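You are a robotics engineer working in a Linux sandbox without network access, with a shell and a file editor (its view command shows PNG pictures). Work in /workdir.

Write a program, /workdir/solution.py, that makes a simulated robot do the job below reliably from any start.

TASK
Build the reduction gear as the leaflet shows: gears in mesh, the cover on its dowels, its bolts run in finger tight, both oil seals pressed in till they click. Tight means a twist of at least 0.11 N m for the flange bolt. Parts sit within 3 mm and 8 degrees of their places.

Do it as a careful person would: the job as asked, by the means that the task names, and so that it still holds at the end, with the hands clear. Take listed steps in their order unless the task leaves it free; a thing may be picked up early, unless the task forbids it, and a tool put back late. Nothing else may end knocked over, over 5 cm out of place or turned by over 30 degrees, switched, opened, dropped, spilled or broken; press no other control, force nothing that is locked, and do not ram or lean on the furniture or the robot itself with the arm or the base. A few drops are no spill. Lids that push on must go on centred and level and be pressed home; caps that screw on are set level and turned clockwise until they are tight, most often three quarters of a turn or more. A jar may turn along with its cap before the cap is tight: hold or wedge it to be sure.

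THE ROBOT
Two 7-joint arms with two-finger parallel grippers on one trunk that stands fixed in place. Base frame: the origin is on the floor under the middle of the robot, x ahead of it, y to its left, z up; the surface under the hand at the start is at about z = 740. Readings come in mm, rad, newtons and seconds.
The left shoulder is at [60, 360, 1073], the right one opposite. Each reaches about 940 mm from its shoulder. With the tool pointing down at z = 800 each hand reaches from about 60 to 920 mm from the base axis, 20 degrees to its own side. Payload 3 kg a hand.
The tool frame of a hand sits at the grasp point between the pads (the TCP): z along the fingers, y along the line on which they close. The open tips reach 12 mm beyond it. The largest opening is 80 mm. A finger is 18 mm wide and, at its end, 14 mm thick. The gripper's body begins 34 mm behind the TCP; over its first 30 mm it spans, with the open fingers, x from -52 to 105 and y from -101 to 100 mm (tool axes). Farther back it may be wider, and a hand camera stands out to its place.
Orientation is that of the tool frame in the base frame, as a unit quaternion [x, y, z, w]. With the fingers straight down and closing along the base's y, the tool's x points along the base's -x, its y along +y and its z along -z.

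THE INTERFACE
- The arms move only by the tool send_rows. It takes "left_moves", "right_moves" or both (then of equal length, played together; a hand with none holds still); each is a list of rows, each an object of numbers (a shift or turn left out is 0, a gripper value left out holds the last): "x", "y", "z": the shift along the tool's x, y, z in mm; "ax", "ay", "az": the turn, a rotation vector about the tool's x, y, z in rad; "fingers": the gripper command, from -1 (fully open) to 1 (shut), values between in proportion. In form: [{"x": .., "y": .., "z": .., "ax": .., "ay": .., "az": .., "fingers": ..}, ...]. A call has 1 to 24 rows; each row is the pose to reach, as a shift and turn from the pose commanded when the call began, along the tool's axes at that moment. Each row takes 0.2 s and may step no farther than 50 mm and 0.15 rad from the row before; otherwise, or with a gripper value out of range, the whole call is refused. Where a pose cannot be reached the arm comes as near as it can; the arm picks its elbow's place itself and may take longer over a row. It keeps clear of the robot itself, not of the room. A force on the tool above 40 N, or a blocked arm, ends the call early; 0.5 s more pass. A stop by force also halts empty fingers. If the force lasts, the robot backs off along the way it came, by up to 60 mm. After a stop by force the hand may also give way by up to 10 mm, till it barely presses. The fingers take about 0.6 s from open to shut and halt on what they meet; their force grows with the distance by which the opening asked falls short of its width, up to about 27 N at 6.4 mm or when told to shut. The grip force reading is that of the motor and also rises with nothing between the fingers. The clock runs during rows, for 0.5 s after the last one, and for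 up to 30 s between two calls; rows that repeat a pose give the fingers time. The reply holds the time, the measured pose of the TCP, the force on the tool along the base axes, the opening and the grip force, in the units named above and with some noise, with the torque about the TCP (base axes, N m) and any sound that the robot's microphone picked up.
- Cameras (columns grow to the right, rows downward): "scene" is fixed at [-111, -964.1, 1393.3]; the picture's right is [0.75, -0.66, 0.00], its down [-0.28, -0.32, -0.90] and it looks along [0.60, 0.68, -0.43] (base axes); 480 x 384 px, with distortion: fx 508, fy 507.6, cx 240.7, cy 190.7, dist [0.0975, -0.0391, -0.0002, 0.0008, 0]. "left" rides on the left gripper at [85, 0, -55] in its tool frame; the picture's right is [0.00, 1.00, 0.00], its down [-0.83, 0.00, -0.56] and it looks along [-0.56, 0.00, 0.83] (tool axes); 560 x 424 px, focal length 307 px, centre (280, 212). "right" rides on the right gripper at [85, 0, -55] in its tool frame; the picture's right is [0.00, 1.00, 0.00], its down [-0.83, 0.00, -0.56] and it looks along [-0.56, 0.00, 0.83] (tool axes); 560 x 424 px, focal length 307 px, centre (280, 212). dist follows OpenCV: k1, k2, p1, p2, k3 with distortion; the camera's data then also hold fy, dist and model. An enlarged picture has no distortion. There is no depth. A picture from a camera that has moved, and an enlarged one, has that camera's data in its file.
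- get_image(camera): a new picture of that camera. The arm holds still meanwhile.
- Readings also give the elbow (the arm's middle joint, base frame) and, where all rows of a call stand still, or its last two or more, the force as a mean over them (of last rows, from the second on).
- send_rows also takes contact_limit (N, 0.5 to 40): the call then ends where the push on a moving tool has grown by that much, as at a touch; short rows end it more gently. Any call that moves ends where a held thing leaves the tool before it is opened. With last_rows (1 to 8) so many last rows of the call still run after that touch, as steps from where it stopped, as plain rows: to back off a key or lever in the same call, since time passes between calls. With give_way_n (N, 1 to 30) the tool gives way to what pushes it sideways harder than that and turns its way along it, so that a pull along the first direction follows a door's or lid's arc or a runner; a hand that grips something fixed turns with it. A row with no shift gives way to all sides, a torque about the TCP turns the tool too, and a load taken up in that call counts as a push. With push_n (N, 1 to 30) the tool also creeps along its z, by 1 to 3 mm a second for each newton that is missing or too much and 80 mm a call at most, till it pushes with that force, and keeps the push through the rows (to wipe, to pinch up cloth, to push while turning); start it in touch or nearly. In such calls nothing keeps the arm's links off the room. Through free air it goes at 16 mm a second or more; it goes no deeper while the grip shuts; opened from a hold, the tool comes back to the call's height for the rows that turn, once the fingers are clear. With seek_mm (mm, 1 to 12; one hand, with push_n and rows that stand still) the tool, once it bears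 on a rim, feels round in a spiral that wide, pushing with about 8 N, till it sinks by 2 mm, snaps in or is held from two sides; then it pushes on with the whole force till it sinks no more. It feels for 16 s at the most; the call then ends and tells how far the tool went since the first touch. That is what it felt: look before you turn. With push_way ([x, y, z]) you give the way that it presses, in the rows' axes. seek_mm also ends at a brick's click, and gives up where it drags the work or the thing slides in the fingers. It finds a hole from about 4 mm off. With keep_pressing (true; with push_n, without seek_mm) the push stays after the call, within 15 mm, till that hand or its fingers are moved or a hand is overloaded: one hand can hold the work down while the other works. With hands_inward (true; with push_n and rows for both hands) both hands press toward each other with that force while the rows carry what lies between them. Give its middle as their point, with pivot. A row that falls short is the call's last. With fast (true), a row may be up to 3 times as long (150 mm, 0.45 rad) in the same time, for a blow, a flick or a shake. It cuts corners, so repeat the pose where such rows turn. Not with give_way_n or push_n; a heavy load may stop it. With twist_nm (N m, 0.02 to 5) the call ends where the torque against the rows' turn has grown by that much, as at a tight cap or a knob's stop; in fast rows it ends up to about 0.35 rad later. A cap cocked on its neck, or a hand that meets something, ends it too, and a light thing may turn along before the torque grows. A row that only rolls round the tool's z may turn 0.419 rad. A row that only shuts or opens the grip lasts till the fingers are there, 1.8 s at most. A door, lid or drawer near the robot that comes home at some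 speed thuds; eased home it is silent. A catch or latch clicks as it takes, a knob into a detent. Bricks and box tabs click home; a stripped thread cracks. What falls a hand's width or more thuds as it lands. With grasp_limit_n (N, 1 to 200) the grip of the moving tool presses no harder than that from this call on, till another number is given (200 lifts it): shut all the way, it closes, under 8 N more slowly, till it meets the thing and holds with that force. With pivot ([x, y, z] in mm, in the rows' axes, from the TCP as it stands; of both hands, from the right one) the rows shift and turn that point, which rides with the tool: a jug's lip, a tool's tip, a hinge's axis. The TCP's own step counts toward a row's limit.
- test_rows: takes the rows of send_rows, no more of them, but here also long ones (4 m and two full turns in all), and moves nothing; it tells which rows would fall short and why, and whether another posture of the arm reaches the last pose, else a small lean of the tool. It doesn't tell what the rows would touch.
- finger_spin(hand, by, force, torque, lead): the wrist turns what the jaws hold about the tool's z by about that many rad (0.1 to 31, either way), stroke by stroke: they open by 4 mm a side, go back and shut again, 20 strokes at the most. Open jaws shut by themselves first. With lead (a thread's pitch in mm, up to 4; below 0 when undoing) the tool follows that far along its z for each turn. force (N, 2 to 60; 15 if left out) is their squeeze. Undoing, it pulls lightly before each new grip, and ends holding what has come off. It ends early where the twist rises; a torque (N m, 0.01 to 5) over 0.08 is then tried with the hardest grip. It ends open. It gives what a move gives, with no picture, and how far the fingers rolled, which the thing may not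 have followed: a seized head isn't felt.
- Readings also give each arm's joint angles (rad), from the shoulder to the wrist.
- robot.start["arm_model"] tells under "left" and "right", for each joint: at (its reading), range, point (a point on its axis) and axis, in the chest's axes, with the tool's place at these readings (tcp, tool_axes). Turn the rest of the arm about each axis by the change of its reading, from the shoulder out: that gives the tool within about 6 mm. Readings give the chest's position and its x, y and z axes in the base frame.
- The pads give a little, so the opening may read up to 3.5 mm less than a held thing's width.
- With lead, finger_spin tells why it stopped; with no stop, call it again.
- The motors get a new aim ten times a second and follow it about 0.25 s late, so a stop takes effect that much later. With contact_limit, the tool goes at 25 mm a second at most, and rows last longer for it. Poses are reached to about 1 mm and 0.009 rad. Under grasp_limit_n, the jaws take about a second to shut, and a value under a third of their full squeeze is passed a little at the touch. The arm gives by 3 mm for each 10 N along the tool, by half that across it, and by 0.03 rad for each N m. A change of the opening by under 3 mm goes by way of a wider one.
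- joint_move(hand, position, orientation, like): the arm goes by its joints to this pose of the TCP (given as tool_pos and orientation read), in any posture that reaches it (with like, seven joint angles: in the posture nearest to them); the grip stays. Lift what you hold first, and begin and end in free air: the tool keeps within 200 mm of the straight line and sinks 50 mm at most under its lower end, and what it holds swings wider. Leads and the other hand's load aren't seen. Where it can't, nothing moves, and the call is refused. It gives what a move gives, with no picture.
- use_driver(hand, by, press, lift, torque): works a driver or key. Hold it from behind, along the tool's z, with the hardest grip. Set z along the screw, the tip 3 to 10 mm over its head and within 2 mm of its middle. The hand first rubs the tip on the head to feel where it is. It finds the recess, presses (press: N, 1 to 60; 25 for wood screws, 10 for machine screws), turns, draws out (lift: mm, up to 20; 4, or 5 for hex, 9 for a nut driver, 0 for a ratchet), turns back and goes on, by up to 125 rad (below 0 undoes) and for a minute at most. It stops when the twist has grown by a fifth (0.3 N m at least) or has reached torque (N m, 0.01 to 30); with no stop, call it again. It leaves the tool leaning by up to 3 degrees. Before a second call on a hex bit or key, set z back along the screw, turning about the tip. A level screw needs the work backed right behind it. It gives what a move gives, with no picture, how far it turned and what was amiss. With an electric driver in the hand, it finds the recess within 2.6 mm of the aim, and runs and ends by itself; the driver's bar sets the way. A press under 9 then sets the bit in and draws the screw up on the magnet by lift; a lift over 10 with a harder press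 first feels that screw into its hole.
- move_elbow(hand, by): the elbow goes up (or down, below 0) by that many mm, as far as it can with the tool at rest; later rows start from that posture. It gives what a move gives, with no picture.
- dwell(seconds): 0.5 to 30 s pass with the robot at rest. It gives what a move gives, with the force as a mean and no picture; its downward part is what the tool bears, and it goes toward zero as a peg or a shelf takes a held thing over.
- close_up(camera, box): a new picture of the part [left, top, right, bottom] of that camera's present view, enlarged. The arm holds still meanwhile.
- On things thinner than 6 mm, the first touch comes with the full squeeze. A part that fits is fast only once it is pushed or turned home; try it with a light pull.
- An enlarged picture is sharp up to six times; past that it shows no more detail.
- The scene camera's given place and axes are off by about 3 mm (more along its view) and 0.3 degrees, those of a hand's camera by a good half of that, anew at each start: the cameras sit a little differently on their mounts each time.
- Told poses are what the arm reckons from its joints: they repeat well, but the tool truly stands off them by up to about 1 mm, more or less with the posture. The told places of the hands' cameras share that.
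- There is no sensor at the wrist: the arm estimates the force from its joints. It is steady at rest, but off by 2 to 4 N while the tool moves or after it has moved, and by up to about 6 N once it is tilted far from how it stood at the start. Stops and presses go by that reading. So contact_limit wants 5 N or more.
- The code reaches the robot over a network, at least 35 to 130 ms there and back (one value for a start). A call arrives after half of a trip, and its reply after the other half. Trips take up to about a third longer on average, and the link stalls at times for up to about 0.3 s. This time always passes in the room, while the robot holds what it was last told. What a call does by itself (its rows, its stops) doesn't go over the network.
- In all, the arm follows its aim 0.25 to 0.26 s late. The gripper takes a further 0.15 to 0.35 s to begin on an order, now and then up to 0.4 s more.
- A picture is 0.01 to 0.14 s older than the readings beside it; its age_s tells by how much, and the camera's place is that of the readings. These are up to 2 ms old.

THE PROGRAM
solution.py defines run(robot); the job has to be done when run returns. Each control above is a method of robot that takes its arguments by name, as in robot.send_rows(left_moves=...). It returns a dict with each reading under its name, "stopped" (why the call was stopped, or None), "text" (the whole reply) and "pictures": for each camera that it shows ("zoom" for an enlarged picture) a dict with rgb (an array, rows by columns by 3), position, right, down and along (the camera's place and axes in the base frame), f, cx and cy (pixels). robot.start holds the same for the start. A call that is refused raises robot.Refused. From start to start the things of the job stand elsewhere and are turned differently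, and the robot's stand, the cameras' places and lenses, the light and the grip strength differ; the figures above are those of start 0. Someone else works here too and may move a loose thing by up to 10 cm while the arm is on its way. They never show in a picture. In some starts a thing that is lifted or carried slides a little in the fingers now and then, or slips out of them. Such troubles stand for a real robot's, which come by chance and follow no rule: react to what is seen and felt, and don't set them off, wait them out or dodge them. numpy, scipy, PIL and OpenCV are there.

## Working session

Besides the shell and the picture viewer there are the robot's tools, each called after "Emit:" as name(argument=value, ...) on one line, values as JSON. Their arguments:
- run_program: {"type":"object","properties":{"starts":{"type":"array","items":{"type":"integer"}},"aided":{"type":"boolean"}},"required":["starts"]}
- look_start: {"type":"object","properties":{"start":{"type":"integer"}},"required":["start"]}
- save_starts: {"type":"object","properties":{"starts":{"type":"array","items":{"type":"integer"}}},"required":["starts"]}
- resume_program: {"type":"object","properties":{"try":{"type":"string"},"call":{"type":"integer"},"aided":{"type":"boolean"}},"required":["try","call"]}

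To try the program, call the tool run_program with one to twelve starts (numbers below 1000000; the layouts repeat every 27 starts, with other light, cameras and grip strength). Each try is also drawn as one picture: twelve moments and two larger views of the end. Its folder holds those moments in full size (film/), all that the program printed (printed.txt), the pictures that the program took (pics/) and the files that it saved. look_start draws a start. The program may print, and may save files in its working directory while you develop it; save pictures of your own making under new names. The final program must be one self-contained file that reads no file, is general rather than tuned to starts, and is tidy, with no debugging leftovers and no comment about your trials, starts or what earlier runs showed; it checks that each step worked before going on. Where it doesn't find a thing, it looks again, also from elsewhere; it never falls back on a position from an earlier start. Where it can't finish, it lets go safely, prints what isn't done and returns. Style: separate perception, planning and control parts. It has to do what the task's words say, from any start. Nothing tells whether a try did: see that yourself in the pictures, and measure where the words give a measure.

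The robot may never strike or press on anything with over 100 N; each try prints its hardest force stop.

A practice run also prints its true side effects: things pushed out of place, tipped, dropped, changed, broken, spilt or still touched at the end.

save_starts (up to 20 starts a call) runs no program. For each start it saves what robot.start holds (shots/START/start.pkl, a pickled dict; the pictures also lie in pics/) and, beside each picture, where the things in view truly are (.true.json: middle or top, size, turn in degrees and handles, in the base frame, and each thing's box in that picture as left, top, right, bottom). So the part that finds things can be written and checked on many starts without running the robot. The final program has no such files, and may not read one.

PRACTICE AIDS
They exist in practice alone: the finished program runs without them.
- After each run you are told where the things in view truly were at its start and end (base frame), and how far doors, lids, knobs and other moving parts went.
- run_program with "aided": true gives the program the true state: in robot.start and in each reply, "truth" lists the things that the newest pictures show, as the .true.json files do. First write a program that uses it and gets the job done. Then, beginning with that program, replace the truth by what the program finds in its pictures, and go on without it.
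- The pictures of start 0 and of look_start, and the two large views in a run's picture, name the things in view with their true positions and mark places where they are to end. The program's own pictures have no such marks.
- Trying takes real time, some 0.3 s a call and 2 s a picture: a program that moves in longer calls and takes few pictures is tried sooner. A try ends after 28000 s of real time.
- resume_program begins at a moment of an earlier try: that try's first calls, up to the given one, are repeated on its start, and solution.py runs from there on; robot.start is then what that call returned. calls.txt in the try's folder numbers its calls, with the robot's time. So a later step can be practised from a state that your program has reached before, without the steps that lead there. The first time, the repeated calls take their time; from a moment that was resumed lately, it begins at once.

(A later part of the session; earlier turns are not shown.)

```bash
cd /workdir; cat src/f_*.py
```

```text
# ======================================================================================
# Planning
# ======================================================================================

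LEFT, RIGHT = 1.0, -1.0
OPEN = 80.0
FINGERS_DOWN = np.diag([-1.0, 1.0, -1.0])
SHOULDER = np.array([60.0, 360.0, 1073.0])
UPPER_ARM, FOREARM, FOREARM_KINK_RAD = 326.6, 392.8, 0.21
WRIST_BACK, WRIST_ASIDE = 207.0, 88.0
EASY_REACH, FULL_REACH = 695.0, 714.0
BODY_BOXES = (((-22, -101, -100), (22, 101, -34)), ((-52, -20, -95), (-22, 20, -55)),
              ((62, -24, -80), (105, 24, -36)), ((22, -14, -105), (80, 14, -68)))
FLAT_ALLOWANCE = 4.0
TRAVEL_CLEARANCE = 14.0
RAISING_STRAIN = 60.0


def attitude(azimuth, lean):
    """The tool's rotation with its camera toward the azimuth, and the fingers leaning that way."""
    return about_z(azimuth - 180) @ turn((0, np.radians(lean), 0)) @ FINGERS_DOWN


def azimuth_of(tool, sign):
    """The azimuth as the wrist of that side (1 left, -1 right) is wound up for it."""
    return 60 * sign + wrap(heading(tool[:3, 1]) + 90 - 60 * sign)


def lean_of(tool):
    return float(np.degrees(np.arctan2(tool[2, 0], -tool[2, 2])))


def aimed_at(point, distance, azimuth, lean):
    """The tool pose whose camera has the point in the middle of its picture."""
    rotation = attitude(azimuth, lean)
    return pose(point - rotation @ (CAMERA_MOUNT[:3, 3] + distance * CAMERA_MOUNT[:3, 2]), rotation)


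def resting_pose(sign):
    return pose((620, 410 * sign, TABLE + 200), attitude(15 * sign, 5))


def bearing_from_shoulder(point, sign):
    return heading(point - SHOULDER * (1, sign, 1))


def wrist_place(tool, sign):
    """Where the wrist has to be for that pose, seen from the shoulder."""
    flange = tool[:3, 3] - WRIST_BACK * tool[:3, 2] - SHOULDER * (1, sign, 1)
    return flange - WRIST_ASIDE * unit(flange - (flange @ tool[:3, 2]) * tool[:3, 2])


def stretch(tool, sign):
    return float(np.linalg.norm(wrist_place(tool, sign)))


def wrist_bend(tool, sign):
    """How far the hand is bent away from the forearm's line; below 0 where it is bent backward."""
    wrist = wrist_place(tool, sign)
    length = np.linalg.norm(wrist)
    at_wrist = np.arccos(np.clip((FOREARM ** 2 + length ** 2 - UPPER_ARM ** 2) / (2 * FOREARM * length), -1, 1))
    aside = unit(np.cross(UP, wrist))
    forearm = turn(aside * (at_wrist + FOREARM_KINK_RAD)) @ unit(wrist)
    down, across = tool[:3, 2] @ np.cross(aside, forearm), abs(tool[:3, 2] @ aside)
    bend = np.degrees(np.arccos(np.clip(tool[:3, 2] @ forearm, -1, 1)))
    return float(bend if down > -0.5 * across else -bend)


def within_reach(tool, sign, reach=EASY_REACH + 10):
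    """The pose, drawn toward the shoulder as far as the arm needs."""
    while stretch(tool, sign) > reach:
        tool = shifted(tool, -0.5 * level(bearing_from_shoulder(tool[:3, 3], sign)))
    return tool


def box_skin(low, high, step):
    axes = [np.linspace(a, b, int((b - a) / step) + 2) for a, b in zip(low, high)]
    points = np.stack(np.meshgrid(*axes), axis=-1).reshape(-1, 3)
    return points[((points == low) | (points == high))[:, :2].any(axis=1) | (points[:, 2] == high[2])]


@lru_cache(maxsize=None)
def hand_points(gap):
    return np.vstack([box_skin(*box, 3.5) for box in finger_boxes(gap)] + [box_skin(*box, 6.0) for box in BODY_BOXES])


@lru_cache(maxsize=None)
def part_points(shape):
    rounds = {(block.at[0], block.at[1] + side * (block.half[1] - block.radius), block.radius, z)
              for block in shape.blocks for side in (-1, 1) for z in (0, block.top)}
    return np.vstack([ring_edge((x, y), radius, z)[::3, :3] for x, y, radius, z in sorted(rounds)])


@dataclass(eq=False)
class Thing:
    """A part or a piece of furniture, where it is believed to be. A stray one is not known to
    stand where it was laid out: it may rest on anything, at any tilt."""
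    kind: object
    frame: np.ndarray
    rack: object = None
    stray: bool = False

    @property
    def foot(self):
        return self.frame[:3, 3]

    @property
    def middle(self):
        return apply(self.frame, self.kind.middle)

    def room(self):
        """The blocks that it takes up, and their frame. Flat tops are known well, so furniture
        counts as somewhat lower than it is; a lying part is a thin wall between the fingers."""
        if isinstance(self.kind, Furniture):
            return self.kind.blocks, shifted(self.frame, -FLAT_ALLOWANCE * UP)
        if lies(self.frame):
            top = self.kind.radius + abs(self.middle[2] - self.foot[2])
            return [Block((self.kind.height / 2, 3), 3, top)], upright(self.middle, heading(self.frame[:3, 2]))
        return self.kind.blocks, self.frame


class Scene:
    """All that stands on the table, as room to keep out of."""

    def __init__(self, things):
        self.blocks = [(block, inverse(frame), apply(frame, corners_of(*block.bounds)))
                       for blocks, frame in (thing.room() for thing in things) for block in blocks]
        corners = np.array([corners for *_, corners in self.blocks]).reshape(-1, 8, 3)
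        self.low, self.high = corners.min(axis=1), corners.max(axis=1)

    def clearance(self, points, enough, table=True):
        """The least distance of the points from anything, up to enough."""
        low, high = points.min(axis=0) - enough, points.max(axis=0) + enough
        least = min(enough, points[:, 2].min() - TABLE + FLAT_ALLOWANCE) if table else enough
        for index in np.flatnonzero((self.high > low).all(axis=1) & (self.low < high)[:, :2].all(axis=1)):
            block, to_block, _ = self.blocks[index]
            near = points[points[:, 2] < self.high[index, 2] + least]
            least = block.distance(apply(to_block, near)).min(initial=least)
        return float(least)

    def onto_tops(self, points):
        """The points, each set down on whatever is under it."""
        heights = np.full(len(points), TABLE)
        for (block, to_block, _), top in zip(self.blocks, self.high[:, 2]):
            heights[(block.outside(apply(to_block, points)[:, :2]) < 0) & (heights < top)] = top
        return np.column_stack([points[:, :2], heights])

    def raised(self, tool, points, clearance):
        """The pose, lifted till the points, which ride with it, are that clear of everything."""
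        while self.clearance(apply(tool, points), clearance) < clearance:
            tool = shifted(tool, 4 * UP)
        return tool

    def strain(self, tool, gap, sign):
        """How awkward the pose is for the arm and how tight for the hand; infinite if it won't do."""
        reach = stretch(tool, sign)
        swivel = sign * (azimuth_of(tool, sign) - bearing_from_shoulder(tool[:3, 3], sign))
        if reach > FULL_REACH or not -32 < swivel < 205 or tool[2, 2] > -0.5:
            return np.inf
        room, bend = self.clearance(apply(tool, hand_points(gap)), 7.0), wrist_bend(tool, sign)
        if room < 1.0 or bend < -27:
            return np.inf
        across = max(-sign * tool[1, 3], 0)
        return ((7 - room) ** 2 + (max(reach - EASY_REACH, 0) / 4) ** 2 + (min(bend - 5, 0) / 4) ** 2
                + ((swivel - 15) / 45) ** 2 + (across / 50) ** 2)

    def route(self, start, goal, points, sign, floor):
        """Poses that lead up from start, over all that is in the way, and down to goal. On the way
        the points, which ride with the tool, stay above the height floor."""
        ends = np.array([(*tool[:2, 3], azimuth_of(tool, sign), lean_of(tool)) for tool in (start, goal)])
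        count = int(np.abs((ends[1] - ends[0]) / (12, 12, 6, 6)).max()) + 2
        way = [pose((x, y, 0), attitude(azimuth, lean)) for x, y, azimuth, lean in np.linspace(*ends, count)]
        height = max(start[2, 3], goal[2, 3], floor - apply(way[0], points)[:, 2].min())
        for tool in way:
            height = self.raised(shifted(tool, height * UP), points[::2], TRAVEL_CLEARANCE)[2, 3]
        tops = [start, way[count // 2], goal] if abs(ends[1, 2] - ends[0, 2]) > 45 else [start, goal]
        return [within_reach(shifted(tool, (height - tool[2, 3]) * UP), sign, FULL_REACH) for tool in tops] + [goal]


@dataclass(frozen=True)
class Grip:
    """How the fingers hold a part, told as if it stood upright: their lean, the height of their
    lowest point over its foot, how far ahead of the TCP its axis is, and its width there. Flats or
    teeth ask for azimuths of phase plus a multiple of pitch, counted from the part's yaw. To let
    go they open by slack, with the part higher than usual by early."""
    lean: float
    height: float
    ahead: float
    width: float
    phase: float = 0.0
    pitch: float = 6.0
    slack: float = 4.0
    early: float = 0.0

    @property
    def along(self):
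        """The height of the TCP over the part's foot."""
        return self.height + tip_reach(self.lean)

    @property
    def opening(self):
        return float(min(self.width + 9, OPEN))

    @property
    def loose(self):
        return float(self.width + self.slack)

    def tool(self, frame, azimuth):
        local = pose(self.along * UP - self.ahead * level(azimuth), attitude(azimuth, self.lean))
        return pose(frame[:3, 3], swing(UP, frame[:3, 2])) @ local

    def azimuths(self, frame):
        """A lying part can be taken only from its upper side."""
        if lies(frame):
            return [wrap(heading(frame[:3, 2]) + 180 * (self.lean < 0))]
        return wrap(yaw_of(frame) + self.phase + np.arange(0, 359.9, self.pitch))


def tip_reach(lean):
    """How far below the TCP the lowest corner of the fingertips is at that lean."""
    return 12 * np.cos(np.radians(lean)) + 9 * abs(np.sin(np.radians(lean)))


def side_grip(lean, at, sink, width, **options):
    """A grip across a lying part, at that distance from its foot, with the lowest corner of the
    fingertips below its axis by sink."""
    side, slant = np.sign(lean), abs(abs(lean) - 90)
    along = at - 4 * side * np.sin(np.radians(slant))
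    return Grip(lean, along - tip_reach(lean), side * (tip_reach(slant) - sink), width, **options)


@dataclass
class Move:
    """A way to bring a part to the pose target: the arm, the grip and the tool's pose to pick it.
    A detour ends on the table."""
    strain: float
    part: Thing
    sign: float
    grip: Grip
    pick: np.ndarray
    target: np.ndarray
    detour: bool = False


def plan_move(things, parts, foot, yaws, grips, signs, limit):
    """The least awkward way to stand one of the parts at foot, or None. yaws holds the yaws that
    it may have there and the cost of each, or is None where any will do."""
    here, circle, best = Scene(things), span(180, 4), None
    for (rank, grip), sign in product(enumerate(grips), signs):
        if best is not None and best.strain < 3 * rank + 4:
            break
        picks = [(here.strain(grip.tool(part.frame, azimuth), grip.opening, sign), azimuth, part)
                 for part in parts for azimuth in grip.azimuths(part.frame)]
        picks = [pick for pick in picks if pick[0] < np.inf]
        end = upright(foot + grip.early * UP, 0 if yaws is None else yaws[0][0])
        there = Scene([thing for thing in things if [thing] != parts] + [Thing(parts[0].kind, end)])
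        strains = [min(there.strain(grip.tool(end, azimuth), grip.width + 6, sign), 1e4) for azimuth in circle if picks]
        for strain, pick, part in picks:
            free = yaws is None or lies(part.frame)
            places, costs = (circle, 0.0) if free else (wrap(pick + yaws[0] - yaw_of(part.frame)), yaws[1])
            totals = strain + np.interp(places, circle, strains) + costs + 3 * rank
            if totals.min() < (limit if best is None else best.strain):
                tool = grip.tool(part.frame, pick)
                target = grip.tool(end, places[totals.argmin()]) @ inverse(tool) @ part.frame
                best = Move(totals.min(), part, sign, grip, tool, target)
    return best


def free_stops(things, part, twists):
    """Poses in which the part could rest on the table, well clear of all else; the nearest first."""
    scene, shape = Scene([thing for thing in things if thing is not part]), part.kind
    places = [np.array([x, y, TABLE]) for x in range(610, 836, 45) for y in range(-405, 406, 45)]
    for place, twist in product(sorted(places, key=lambda place: apart(place, part.foot)), twists):
        stop = shape.resting(place, upright(place, twist) @ part.frame)
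        if scene.clearance(apply(stop, part_points(shape)), 20, table=False) == 20:
            yield stop


def plan_detour(things, part, grips, serves, signs):
    """A move of the part to a place on the table, or None; serves tells whether it is of use there."""
    others = [thing for thing in things if thing is not part]
    here = Scene(things)
    picks = [(here.strain(tool, grip.opening, sign) + rank, sign, grip, tool)
             for (rank, grip), sign in product(enumerate(grips), signs)
             for tool in (grip.tool(part.frame, azimuth) for azimuth in grip.azimuths(part.frame))]
    picks = sorted((pick for pick in picks if pick[0] < np.inf), key=lambda pick: pick[0])[:20]
    twists = sorted(span(180, 20)[1:] if lies(part.frame) else span(50, 25), key=abs)
    for stop in islice(free_stops(things, part, twists), 600 if lies(part.frame) else 150):
        there, change = Scene(others + [Thing(part.kind, stop)]), stop @ inverse(part.frame)
        moves = [Move(strain + there.strain(change @ tool, grip.width + 6, sign), part, sign, grip, tool, stop, True)
                 for strain, sign, grip, tool in picks]
        best = min(moves, key=lambda move: move.strain, default=None)
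        if best is None:
            return None
        if best.strain < picks[0][0] + 45 and serves(others, Thing(part.kind, stop)):
            return best
    return None


def mesh_error(mate, shape, foot, yaws):
    """How far, in degrees of a tooth's pitch of 360, a wheel at foot is out of mesh with its mate."""
    toward = heading(mate.foot - foot)
    return wrap(TEETH[shape] * (toward - yaws) + TEETH[mate.kind] * (toward + 180 - yaw_of(mate.frame)) - 180)


def plan_stance(things, feet, grips, gap, sweep=(0.0,)):
    """The least awkward arm, grip and azimuth for work on a fitted part, or None. The hand must
    have room with the part's foot at each of the feet, and turned by each angle of the sweep."""
    scene, circle, best, least = Scene(things), span(180, 5)[1:], None, np.inf
    for (rank, grip), sign in product(enumerate(grips), (LEFT, RIGHT)):
        strains = np.max([[scene.strain(grip.tool(pose(foot), azimuth), gap, sign) for azimuth in circle]
                          for foot in feet], axis=0)
        worst = np.max([np.roll(strains, -round(angle / 5)) for angle in sweep], axis=0) + 3 * rank
        if worst.min() < least:
            best, least = (sign, grip, circle[worst.argmin()]), worst.min()
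    return best


# ======================================================================================
# Planning: the leaflet
# ======================================================================================

@dataclass
class Seat:
    """A part's place in the gear, and how it gets there. The heights are those of the part's foot
    over the base's face: where it comes to rest, where the hand lets go, and where it first meets
    its seat. guide names the fitted part that leads it there, and mate the one whose teeth it meets."""
    name: str
    shape: Shape
    at: tuple
    home: float
    release: float
    entry: float
    guide: str = None
    mate: str = None


FLOOR = -POCKET_DEPTH
LONG_TOP, SHORT_TOP = FLOOR + OUTPUT_SHAFT.height, FLOOR + SHORT_PINION.height
BOLT_TIGHT, BOLT_PITCH = -6.0, 1.25
SEATS = [
    *[Seat(f"lower {axis} bearing", BEARING, AXES[axis], FLOOR, -3, 0) for axis in ("middle", "output", "input")],
    *[Seat(f"{hole} dowel", DOWEL, at, -14, -10, 0) for hole, at in DOWEL_HOLES.items()],
    Seat("middle shaft", SHORT_PINION, AXES["middle"], FLOOR, -4, 5, "lower middle bearing"),
    Seat("output shaft", OUTPUT_SHAFT, AXES["output"], FLOOR, -4, 5, "lower output bearing"),
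    Seat("lower gear", GEAR, AXES["output"], 7.5, 14.5, LONG_TOP, "output shaft", "middle shaft"),
    Seat("upper gear", GEAR, AXES["middle"], 22.5, 25.5, SHORT_TOP, "middle shaft"),
    Seat("sleeve", SLEEVE, AXES["output"], 22.5, 37.5, LONG_TOP, "output shaft"),
    Seat("input shaft", LONG_PINION, AXES["input"], FLOOR, -4, 7, "lower input bearing", "upper gear"),
    Seat("upper middle bearing", BEARING, AXES["middle"], 37.5, 41.5, SHORT_TOP, "middle shaft"),
    *[Seat(f"upper {axis} bearing", BEARING, AXES[axis], 37.5, 47.5, LONG_TOP, f"{axis} shaft") for axis in ("output", "input")],
    Seat("cover", COVER, AXES["middle"], 0, 1, LONG_TOP),
    *[Seat(f"{hole} bolt", BOLT, at, 0, 0.5, 52, "cover") for hole, at in BOLT_HOLES.items()],
    *[Seat(f"{axis} seal", SEAL, AXES[axis], 56.5, 61.5, LONG_TOP, f"{axis} shaft") for axis in ("output", "input")],
]
NEEDED = Counter(seat.shape for seat in SEATS)

GRIPS = {
    BEARING: [Grip(lean, 4, 0, 32) for lean in (15, 22)],
    DOWEL: [Grip(lean, 14, -2, 8) for lean in (18, 26)],
    SHORT_PINION: [Grip(lean, 41, -2, 12) for lean in (16, 24)],
    OUTPUT_SHAFT: [Grip(lean, 62, 0, 12) for lean in (16, 24)],
    LONG_PINION: [Grip(lean, 62, 0, 12) for lean in (16, 24)],
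    GEAR: [Grip(lean, 2, ahead, 55.3, 90 + 180 / GEAR_TEETH, 360 / GEAR_TEETH)
           for lean, ahead in ((22, 0), (32, 4), (38, 5), (44, 5))],
    SLEEVE: [Grip(lean, height, 0, 17.8) for lean, height in ((20, 4), (30, 4), (20, 7), (28, 7))],
    COVER: [Grip(lean, height, 0, 28) for lean, height in ((20, 57), (26, 57), (20, 60), (26, 62))],
    BOLT: [Grip(lean, 61.5, 0, 13, 90, 60) for lean in (10, 20, 28)],
    SEAL: [Grip(lean, 4, 0, 26) for lean in (15, 25)],
}
SIDE_GRIPS = {
    DOWEL: dict(at=21, sink=4.2, width=8, early=5),
    SHORT_PINION: dict(at=48.5, sink=5.5, width=12),
    OUTPUT_SHAFT: dict(at=74, sink=5.5, width=12),
    LONG_PINION: dict(at=74, sink=5.5, width=12),
    SLEEVE: dict(at=7.5, sink=7, width=17.8, early=10),
    BOLT: dict(at=44, sink=6, width=7.4, slack=14, early=25),
}


def grips_to_seat(part):
    """A lying part is taken so aslant from its head's side that the hand can tip it upright."""
    return [side_grip(-40, **SIDE_GRIPS[part.kind])] if lies(part.frame) else GRIPS[part.kind]


def grips_to_shift(part):
    if lies(part.frame):
        return [side_grip(lean, **SIDE_GRIPS[part.kind]) for lean in (-80, 100, -66, 114, -52, 128)]
    plain = GRIPS[part.kind]
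    return [*plain, *(replace(plain[0], lean=lean, height=plain[0].height + rise)
                      for lean, rise in ((5, 0), (5, 2), (35, 0), (45, 0), (55, 0), (-15, 0)))]


def seat_yaws(seat, base, fitted):
    """The yaws that the part may have in its seat, with the cost of each; None if any will do."""
    if seat.shape is COVER:
        return np.array([yaw_of(base)]), np.zeros(1)
    if seat.shape is not GEAR and seat.mate is None:
        return None
    yaws = np.arange(0, 360, 0.25)
    costs = np.zeros(len(yaws))
    if seat.shape is GEAR:
        guide = fitted[seat.guide]
        costs += (wrap(yaws - yaw_of(guide.frame) - HEX_CORNER[guide.kind], 60) / 0.8) ** 2
    if seat.mate is not None:
        costs += (mesh_error(fitted[seat.mate], seat.shape, apply(base, (*seat.at, 0)), yaws) / 10) ** 2
    return yaws[costs < 30], costs[costs < 30]


def plan_step(things, loose, parts, foot, yaws, signs=(LEFT, RIGHT)):
    """The next move toward having one of the parts at foot, or None: straight there if that can
    be done, else to a handier place first, else a move of a loose thing that is in the way."""
    def direct(things, parts, signs=(LEFT, RIGHT), limit=200):
        return plan_move(things, parts, foot, yaws, grips_to_seat(parts[0]), signs, limit)

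    def handy(others, stop):
        return direct(others + [stop], [stop], limit=RAISING_STRAIN if lies(stop.frame) else 200) is not None

    def out_of_the_way(others, stop):
        return min(apart(stop.foot, part.foot) for part in parts) > 200 and direct(others + [stop], parts) is not None

    move = direct(things, parts, signs, RAISING_STRAIN + 15 if lies(parts[0].frame) else 200)
    for part in parts:
        move = move or plan_detour(things, part, grips_to_shift(part), handy, signs)
    move = move or direct(things, parts, signs)
    for other in loose:
        near = other not in parts and any(apart(other.foot, part.foot) < 200 for part in parts)
        if move is None and near and direct([thing for thing in things if thing is not other], parts):
            move = plan_detour(things, other, grips_to_shift(other), out_of_the_way, signs)
    return move
```

```bash
cd /workdir; cat src/g_*.py; sed -n 1,240p src/h_*.py
```

```text
# ======================================================================================
# Control
# ======================================================================================

ROW_KEYS = ("x", "y", "z", "ax", "ay", "az")
ROWS_A_CALL = 24
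ROW_TURN_RAD = 0.13
TOUCH_N = 6.0
FULL_GRIP_N = 200.0
OUT_OF_REACH = "out of reach"
PLAIN_POSTURE = [0.0, 0.3, 0.0, 2.1, 0.0, 0.7, -2.6]


class Trouble(Exception):
    """Something did not go as planned."""


@dataclass
class Load:
    """A part between the fingers: its pose in the tool's frame, and the opening that holds it."""
    shape: Shape
    held: np.ndarray
    grip: Grip
    gap: float

    @property
    def points(self):
        return apply(self.held, part_points(self.shape))


class Hand:
    """One arm with its gripper and its camera. tool is where the hand reads that it is, and aim
    is the pose from which the next rows are counted. Both are told as the camera's data tell
    them, which stand off the arm's own readings by offset. base is the pose of the housing's base
    as this hand sees it, and sounds collects all that is heard."""

    def __init__(self, robot, sign, sounds):
        self.robot, self.sign, self.sounds = robot, sign, sounds
        self.side = "left" if sign == LEFT else "right"
        self.correction, self.offset = np.eye(4), np.zeros(3)
        self.base, self.load = None, None
        self.read(robot.start)

    def call(self, control, **arguments):
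        try:
            reply = getattr(self.robot, control)(**arguments)
        except self.robot.Refused as refusal:
            raise Trouble(f"{control} was refused: {refusal}") from refusal
        for line in reply["text"].splitlines():
            if line.startswith("heard"):
                self.sounds += re.findall("[a-z]+", line)[1:]
        return reply

    def read(self, reply, aim=None, share=1.0):
        """Takes in a reply. The joints stick a little, so that share of what the tool fell short
        of its aim is made up for in the next move."""
        rotation = Rotation.from_quat(reply[f"{self.side}_orientation"]).as_matrix()
        self.tool = pose(reply[f"{self.side}_tool_pos"] + self.offset, rotation)
        self.joints = reply[f"{self.side}_joint angles"]
        self.gap = float(reply[f"{self.side}_finger_gap"])
        if aim is None or np.linalg.norm(turn_of(aim[:3, :3] @ rotation.T)) > 0.012:
            aim = self.tool
        self.aim = shifted(aim, share * (self.tool[:3, 3] - aim[:3, 3]))
        if self.load is not None and self.gap < self.load.gap - 3:
            lost, self.load = self.load, None
            raise Trouble(f"the {lost.shape.name} slipped out of the fingers")

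    @property
    def place(self):
        return self.tool[:3, 3]

    @property
    def winding(self):
        """How far the upper arm or the forearm has rolled from the plain posture; 1 is far."""
        return max(abs(self.joints[2]) / 1.4, abs(self.joints[4]) / 2.3)

    def rows_through(self, goals, step):
        """Poses that lead through the goals in straight lines."""
        rows, last = [], self.aim
        for goal in goals:
            shift, twist = goal[:3, 3] - last[:3, 3], turn_of(goal[:3, :3] @ last[:3, :3].T)
            count = int(max(np.linalg.norm(shift) / step, np.linalg.norm(twist) / ROW_TURN_RAD)) + 1
            for share in np.arange(1, count + 1) / count:
                rows.append(pose(last[:3, 3] + share * shift, turn(share * twist) @ last[:3, :3]))
            last = goal
        return rows

    def send(self, frames, gap=None, **options):
        steps = [inverse(self.aim) @ frame for frame in frames]
        rows = [dict(zip(ROW_KEYS, map(float, [*step[:3, 3], *turn_of(step[:3, :3])]))) for step in steps]
        if gap is not None:
            rows = [dict(row, fingers=float(1 - gap / 40)) for row in rows]
        return self.call("send_rows", **{f"{self.side}_moves": rows}, **options)

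    def move(self, *goals, step=40.0, rest=1, gap=None, **options):
        """Goes through the goals; returns why it was stopped, or None."""
        frames = self.rows_through(goals, step) + [goals[-1]] * rest
        for first in range(0, len(frames), ROWS_A_CALL):
            chunk = frames[first:first + ROWS_A_CALL]
            reply = self.send(chunk, gap, **options)
            stopped = reply["stopped"] or (OUT_OF_REACH if OUT_OF_REACH in reply["text"] else None)
            self.read(reply, chunk[-1], 1.0 if stopped else 0.6)
            if stopped:
                return stopped
        return None

    def nudge(self, by, **options):
        return self.move(shifted(self.aim, by), **options)

    def lower(self, goal, stages=(0.0,), limit=TOUCH_N):
        """Feels its way down to the pose by way of those heights over it; returns how high it stays."""
        for height in stages:
            if self.move(shifted(goal, height * UP), contact_limit=limit, step=5):
                break
        return self.place[2] - goal[2, 3]

    def push_down(self, force):
        way = self.aim[:3, :3].T @ -UP
        self.read(self.send([self.aim] * 8, push_n=force, push_way=way.tolist()))

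    def swing_to(self, goal):
        """Goes to the pose by the joints, and arrives in the plain posture."""
        self.read(self.call("joint_move", hand=self.side, position=(goal[:3, 3] - self.offset).tolist(),
                            orientation=Rotation.from_matrix(goal[:3, :3]).as_quat().tolist(), like=PLAIN_POSTURE))

    def set_gap(self, gap, force=FULL_GRIP_N):
        self.load = None
        self.read(self.send([self.aim], gap, grasp_limit_n=force), self.aim, 0.0)

    def look(self, points=None):
        """Takes a picture, enlarged to the points if there are any."""
        if points is None:
            picture = self.call("get_image", camera=self.side)["pictures"][self.side]
        else:
            box = picture_box(self.tool @ CAMERA_MOUNT @ self.correction, points)
            picture = self.call("close_up", camera=self.side, box=box)["pictures"]["zoom"]
        view = View(picture, self.correction, self.gap)
        drift = view.tool[:3, 3] - self.place
        self.tool, self.aim, self.offset = view.tool, shifted(self.aim, drift), self.offset + drift
        return view


# ======================================================================================
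# The job
# ======================================================================================

HOVER = 25.0
SOFT_GRIP_N, BOLT_GRIP_N, PRESS_N = 8.0, 25.0, 10.0
BOLT_GAP = 19.0
SEATED_WITHIN = 2.8


class Bench:
    """The two hands, and what they know of the things on the table."""

    def __init__(self, robot):
        self.sounds = []
        self.hands = {sign: Hand(robot, sign, self.sounds) for sign in (LEFT, RIGHT)}
        self.things, self.fitted, self.base = [], {}, None

    def loose(self, *shapes):
        return [thing for thing in self.things if thing.kind in shapes and thing not in self.fitted.values()]

    def lacks(self, shape):
        return sum(thing.kind is shape for thing in self.things) < NEEDED[shape]

    def knows(self, part):
        return any(thing.kind is part.kind and apart(thing.middle, part.middle) < 0.8 * part.kind.radius
                   for thing in self.things)

    # ---- getting about

    def travel(self, hand, goal, gap=None):
        """Goes over everything to the goal, or to where the hand is just clear above it."""
        if hand.winding > 1:
            self.straighten(hand)
        stopped = self.follow_route(hand, goal, gap)
        if stopped == OUT_OF_REACH:
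            self.straighten(hand)
            stopped = self.follow_route(hand, goal, gap)
        if stopped:
            raise Trouble(f"the {hand.side} hand was stopped on its way")

    def follow_route(self, hand, goal, gap):
        """The loose cover is tall and may have been moved, so near it the hand comes down by feel."""
        scene, points = Scene(self.things), hand_points(round(max(hand.gap, gap or 0)))
        if hand.load is not None:
            points = np.vstack([points, hand.load.points])
        goal = scene.raised(goal, points if gap is None else hand_points(round(gap)), 8)
        goal = within_reach(goal, hand.sign, FULL_REACH)
        wary = any(apart(cover.foot, end) < 290 for cover in self.loose(COVER) for end in (hand.place, goal[:3, 3])
                   if end[2] < TABLE + 95)
        far = hand.load is None and apart(hand.place, goal[:3, 3]) > 90
        way = scene.route(hand.tool, goal, points, hand.sign, TABLE + (105 if far else 85 if wary else 25))
        step = 45 if hand.load is None else 30
        if wary and goal[2, 3] < TABLE + 95:
            return hand.move(*way[:-1], gap=gap, step=step) or hand.move(goal, contact_limit=10)
        return hand.move(*way, gap=gap, step=step)

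    def straighten(self, hand):
        """Unwinds the arm, whose joints creep against each other as it goes to and fro."""
        hang = 0 if hand.load is None else hand.load.shape.height
        hand.nudge(max(TABLE + 190 + hang - hand.place[2], 0) * UP)
        hand.swing_to(shifted(resting_pose(hand.sign), hang * UP))

    def park(self, hand):
        if apart(hand.place, resting_pose(hand.sign)[:3, 3]) > 20 or hand.place[2] < TABLE + 150:
            self.travel(hand, resting_pose(hand.sign))

    def call_on(self, sign):
        """The hand of that side, in a plain posture and with the other one out of its way."""
        self.park(self.hands[-sign])
        if self.hands[sign].winding > 0.65:
            self.straighten(self.hands[sign])
        return self.hands[sign]

    def face(self, hand, point, distance, swivel):
        """Brings the camera to that distance from the point, with a lean that suits the arm."""
        azimuth = bearing_from_shoulder(point, hand.sign) + swivel * hand.sign
        lean = np.clip((apart(point, SHOULDER * (1, hand.sign, 1)) - 520) / 8, 8, 36) * np.cos(np.radians(swivel))
        self.travel(hand, within_reach(aimed_at(point, distance, azimuth, lean), hand.sign), OPEN)

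    # ---- looking round

    def sweep(self, hand, aside=0):
        views = []
        for x, y, lean in ((630, 370, 27), (850, 370, 42), (850, 110, 42), (630, 110, 27)):
            point = np.array([x - 0.4 * aside, (y + aside) * hand.sign, TABLE])
            self.travel(hand, aimed_at(point, 305, 0, lean), OPEN)
            views.append(hand.look())
        return views

    def calibrate(self, hand, aside):
        """Sweeps the hand's side of the table and finds the base. Returns the views, or None."""
        views, close = self.sweep(hand, aside), []
        base = find_base(views)
        if base is None:
            return None
        for azimuth, lean, distance, y in ((-40, 34, 190, 0), (0, 30, 240, -85), (0, 15, 240, 85), (45, 15, 195, 0), (110, 5, 200, 25)):
            middle = base[:3, 3] + (0, (y + 0.3 * aside) * hand.sign, 0)
            self.travel(hand, within_reach(aimed_at(middle, distance, azimuth * hand.sign, lean), hand.sign))
            close.append(hand.look(box_points(BASE, base, 8)))
        found = calibrate(close, base)
        if found is None:
            return None
        hand.correction, hand.base = found
        for view in views:
            view.camera = view.told @ hand.correction
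        return views

    def survey(self):
        """Finds the base, the leaflet and all the parts."""
        views = []
        for hand in self.hands.values():
            hand.move(pose((540, 330 * hand.sign, TABLE + 270), attitude(90 * hand.sign, 10)))
        for sign in self.hands:
            hand = self.call_on(sign)
            own = self.calibrate(hand, 0) or self.calibrate(hand, -50)
            if own is None:
                raise Trouble(f"the {hand.side} camera does not make out the base")
            views += own
        self.base = upright(np.mean([hand.base[:3, 3] for hand in self.hands.values()], axis=0), yaw_of(hand.base))
        self.things = [Thing(MOUNT, self.base), Thing(FIXTURE, self.base @ pose((0, -5, -BASE_HEIGHT)))]
        leaflet = find_leaflet(views, self.base)
        if leaflet is None:
            leaflet = find_leaflet(self.sweep(self.call_on(LEFT), -50), self.base)
        if leaflet is not None:
            self.things.append(Thing(LEAFLET, leaflet))
        self.take_stock(views, stray=False)
        for shape in NEEDED:
            while self.lacks(shape):
                self.search(shape, RIGHT)

    def take_stock(self, views, stray=True):
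        """Brings the places of the racks, and of the parts that stand on the table, up to date."""
        for rack, frame in find_racks(views).items():
            known = next((thing for thing in self.things if thing.kind is rack), None)
            if known is None:
                parts = [Thing(shape, frame @ pose((0, y, RACK_FLOOR)), rack) for shape, y in rack.slots]
                self.things += [Thing(rack, frame)] + [part for part in parts if self.lacks(part.kind) and not self.knows(part)]
            elif apart(known.foot, frame[:3, 3]) > 8 and any(view.covers(frame[:3, 3], rack.blocks[0].half[1]) for view in views):
                change = frame @ inverse(known.frame)
                for thing in self.things:
                    if rack in (thing.kind, thing.rack):
                        thing.frame = change @ thing.frame
        found = [Thing(shape, fit.frame, stray=stray) for shape in (BEARING, GEAR, SEAL, SLEEVE) for fit in spot(views, shape)]
        cover = None if "cover" in self.fitted else find_cover(views)
        if cover is not None:
            found.append(Thing(COVER, cover, stray=stray))
        for part in self.loose(BEARING, GEAR, SEAL, SLEEVE, COVER):
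            still_there = any(other.kind is part.kind and apart(other.foot, part.foot) < 5 for other in found)
            in_plain_sight = part.foot[2] < TABLE + 3 and any(view.covers(part.foot, part.kind.radius + 8) for view in views)
            if not still_there and (in_plain_sight or (part.kind is COVER and cover is not None)):
                self.things.remove(part)
        self.things += [part for part in found if not self.knows(part)]

    def examine(self, hand, part):
        """Looks at a stray part from two sides and corrects its pose; returns whether it is there."""
        shape, views = part.kind, []
        for swivel in (0, 75):
            self.face(hand, part.middle, 140 + max(shape.height / 2, shape.radius), swivel)
            views.append(hand.look(part.middle + corners_of(-np.ones(3), np.ones(3)) * (max(shape.height / 2, shape.radius) + 12)))
        fit = fit_stray(views, shape, part.frame)
        part.frame = fit.frame
        if not lies(fit.frame):
            part.frame = match_flats(views[0], shape, levelled(fit.frame) if tilt_of(fit.frame) < 2.5 else fit.frame)
        return fit.score > 0.45

    def search(self, shape, first):
        """Looks over the table anew, from ever other places till no part of that shape is lacking."""
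        for aside, sign in product((0, -60, 60), (first, -first)):
            hand = self.call_on(sign)
            views = self.sweep(hand, aside)
            self.take_stock(views)
            for part in self.loose(shape):
                if part.stray and sign * part.foot[1] > -100 and not self.examine(hand, part):
                    self.things.remove(part)
            if not self.lacks(shape):
                return
            self.face(hand, self.base[:3, 3], 210, abs(aside) + aside / 3)
            views.append(hand.look())
            guesses = [Thing(shape, fit.frame, stray=True) for fit in find_strays(views, shape, Scene(self.things).onto_tops)]
            for part in [guess for guess in guesses if not self.knows(guess)][:3]:
                if self.examine(hand, part) and not self.knows(part):
                    self.things.append(part)
                    return
        raise Trouble(f"a {shape.name} is nowhere to be seen")

    # ---- taking and leaving

    def inspect(self, hand, move):
        """Has a close look at the part, and corrects its pose."""
        part, rotation = move.part, move.pick[:3, :3]
        if part.stray:
            if not self.examine(hand, part):
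                self.things.remove(part)
                raise Trouble(f"the {part.kind.name} is gone")
            return
        eye = part.foot + (part.kind.height + 120 + 2 * max(part.kind.radius - 30, 0)) * UP
        self.travel(hand, pose(eye - rotation @ CAMERA_MOUNT[:3, 3], rotation), OPEN)
        view = hand.look(box_points(part.kind, part.frame, 9))
        fit = fit_standing(view, part.kind, part.frame)
        if fit.score < 0.45:
            part.stray = True
            raise Trouble(f"the {part.kind.name} is not where it was")
        part.frame = match_flats(view, part.kind, levelled(fit.frame))

    def pick(self, hand, move):
        part, grip, tool = move.part, move.grip, move.pick
        way_out = UP * (part.kind.radius + 8) if lies(part.frame) else part.frame[:3, 2] * (part.kind.height - grip.height + 3)
        self.travel(hand, shifted(tool, way_out), grip.opening)
        if hand.lower(shifted(tool, 4 * unit(way_out)), limit=8) > 1.5 or hand.lower(tool, limit=8) > 1.8:
            raise Trouble(f"the fingers met something beside the {part.kind.name}")
        held = inverse(hand.tool) @ part.frame
        hand.set_gap(0, SOFT_GRIP_N if part.kind is SEAL else FULL_GRIP_N)
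        if not -4.5 < hand.gap - grip.width < 2:
            part.stray = True
            raise Trouble(f"the fingers did not close on the {part.kind.name}")
        self.things.remove(part)
        hand.load = Load(part.kind, shifted(held, (0, -apply(held, UP * grip.along)[1], 0)), grip, hand.gap)
        hand.nudge((32 if part.rack else 12) * UP, step=12)

    def let_go(self, hand, least_rise=0.0):
        shape, grip = hand.load.shape, hand.load.grip
        rise = shape.radius + 12 if lies(hand.tool @ hand.load.held) else shape.height - grip.height + 12
        hand.set_gap(grip.loose)
        hand.nudge(max(rise, least_rise) * UP, step=15)

    def set_down(self, hand, tool):
        """Leaves the held part on the table, with the tool at that pose."""
        shape = hand.load.shape
        self.travel(hand, shifted(tool, HOVER * UP))
        hand.lower(tool, (4, -0.5))
        frame = hand.tool @ hand.load.held
        place = np.array([*apply(frame, shape.middle)[:2], TABLE])
        self.things.append(Thing(shape, shape.resting(place, frame), stray=shape in SIDE_GRIPS))
        self.let_go(hand)

    def free_hand(self, hand):
        """Gets the hand empty and clear of things; a part that it holds goes onto the table."""
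```

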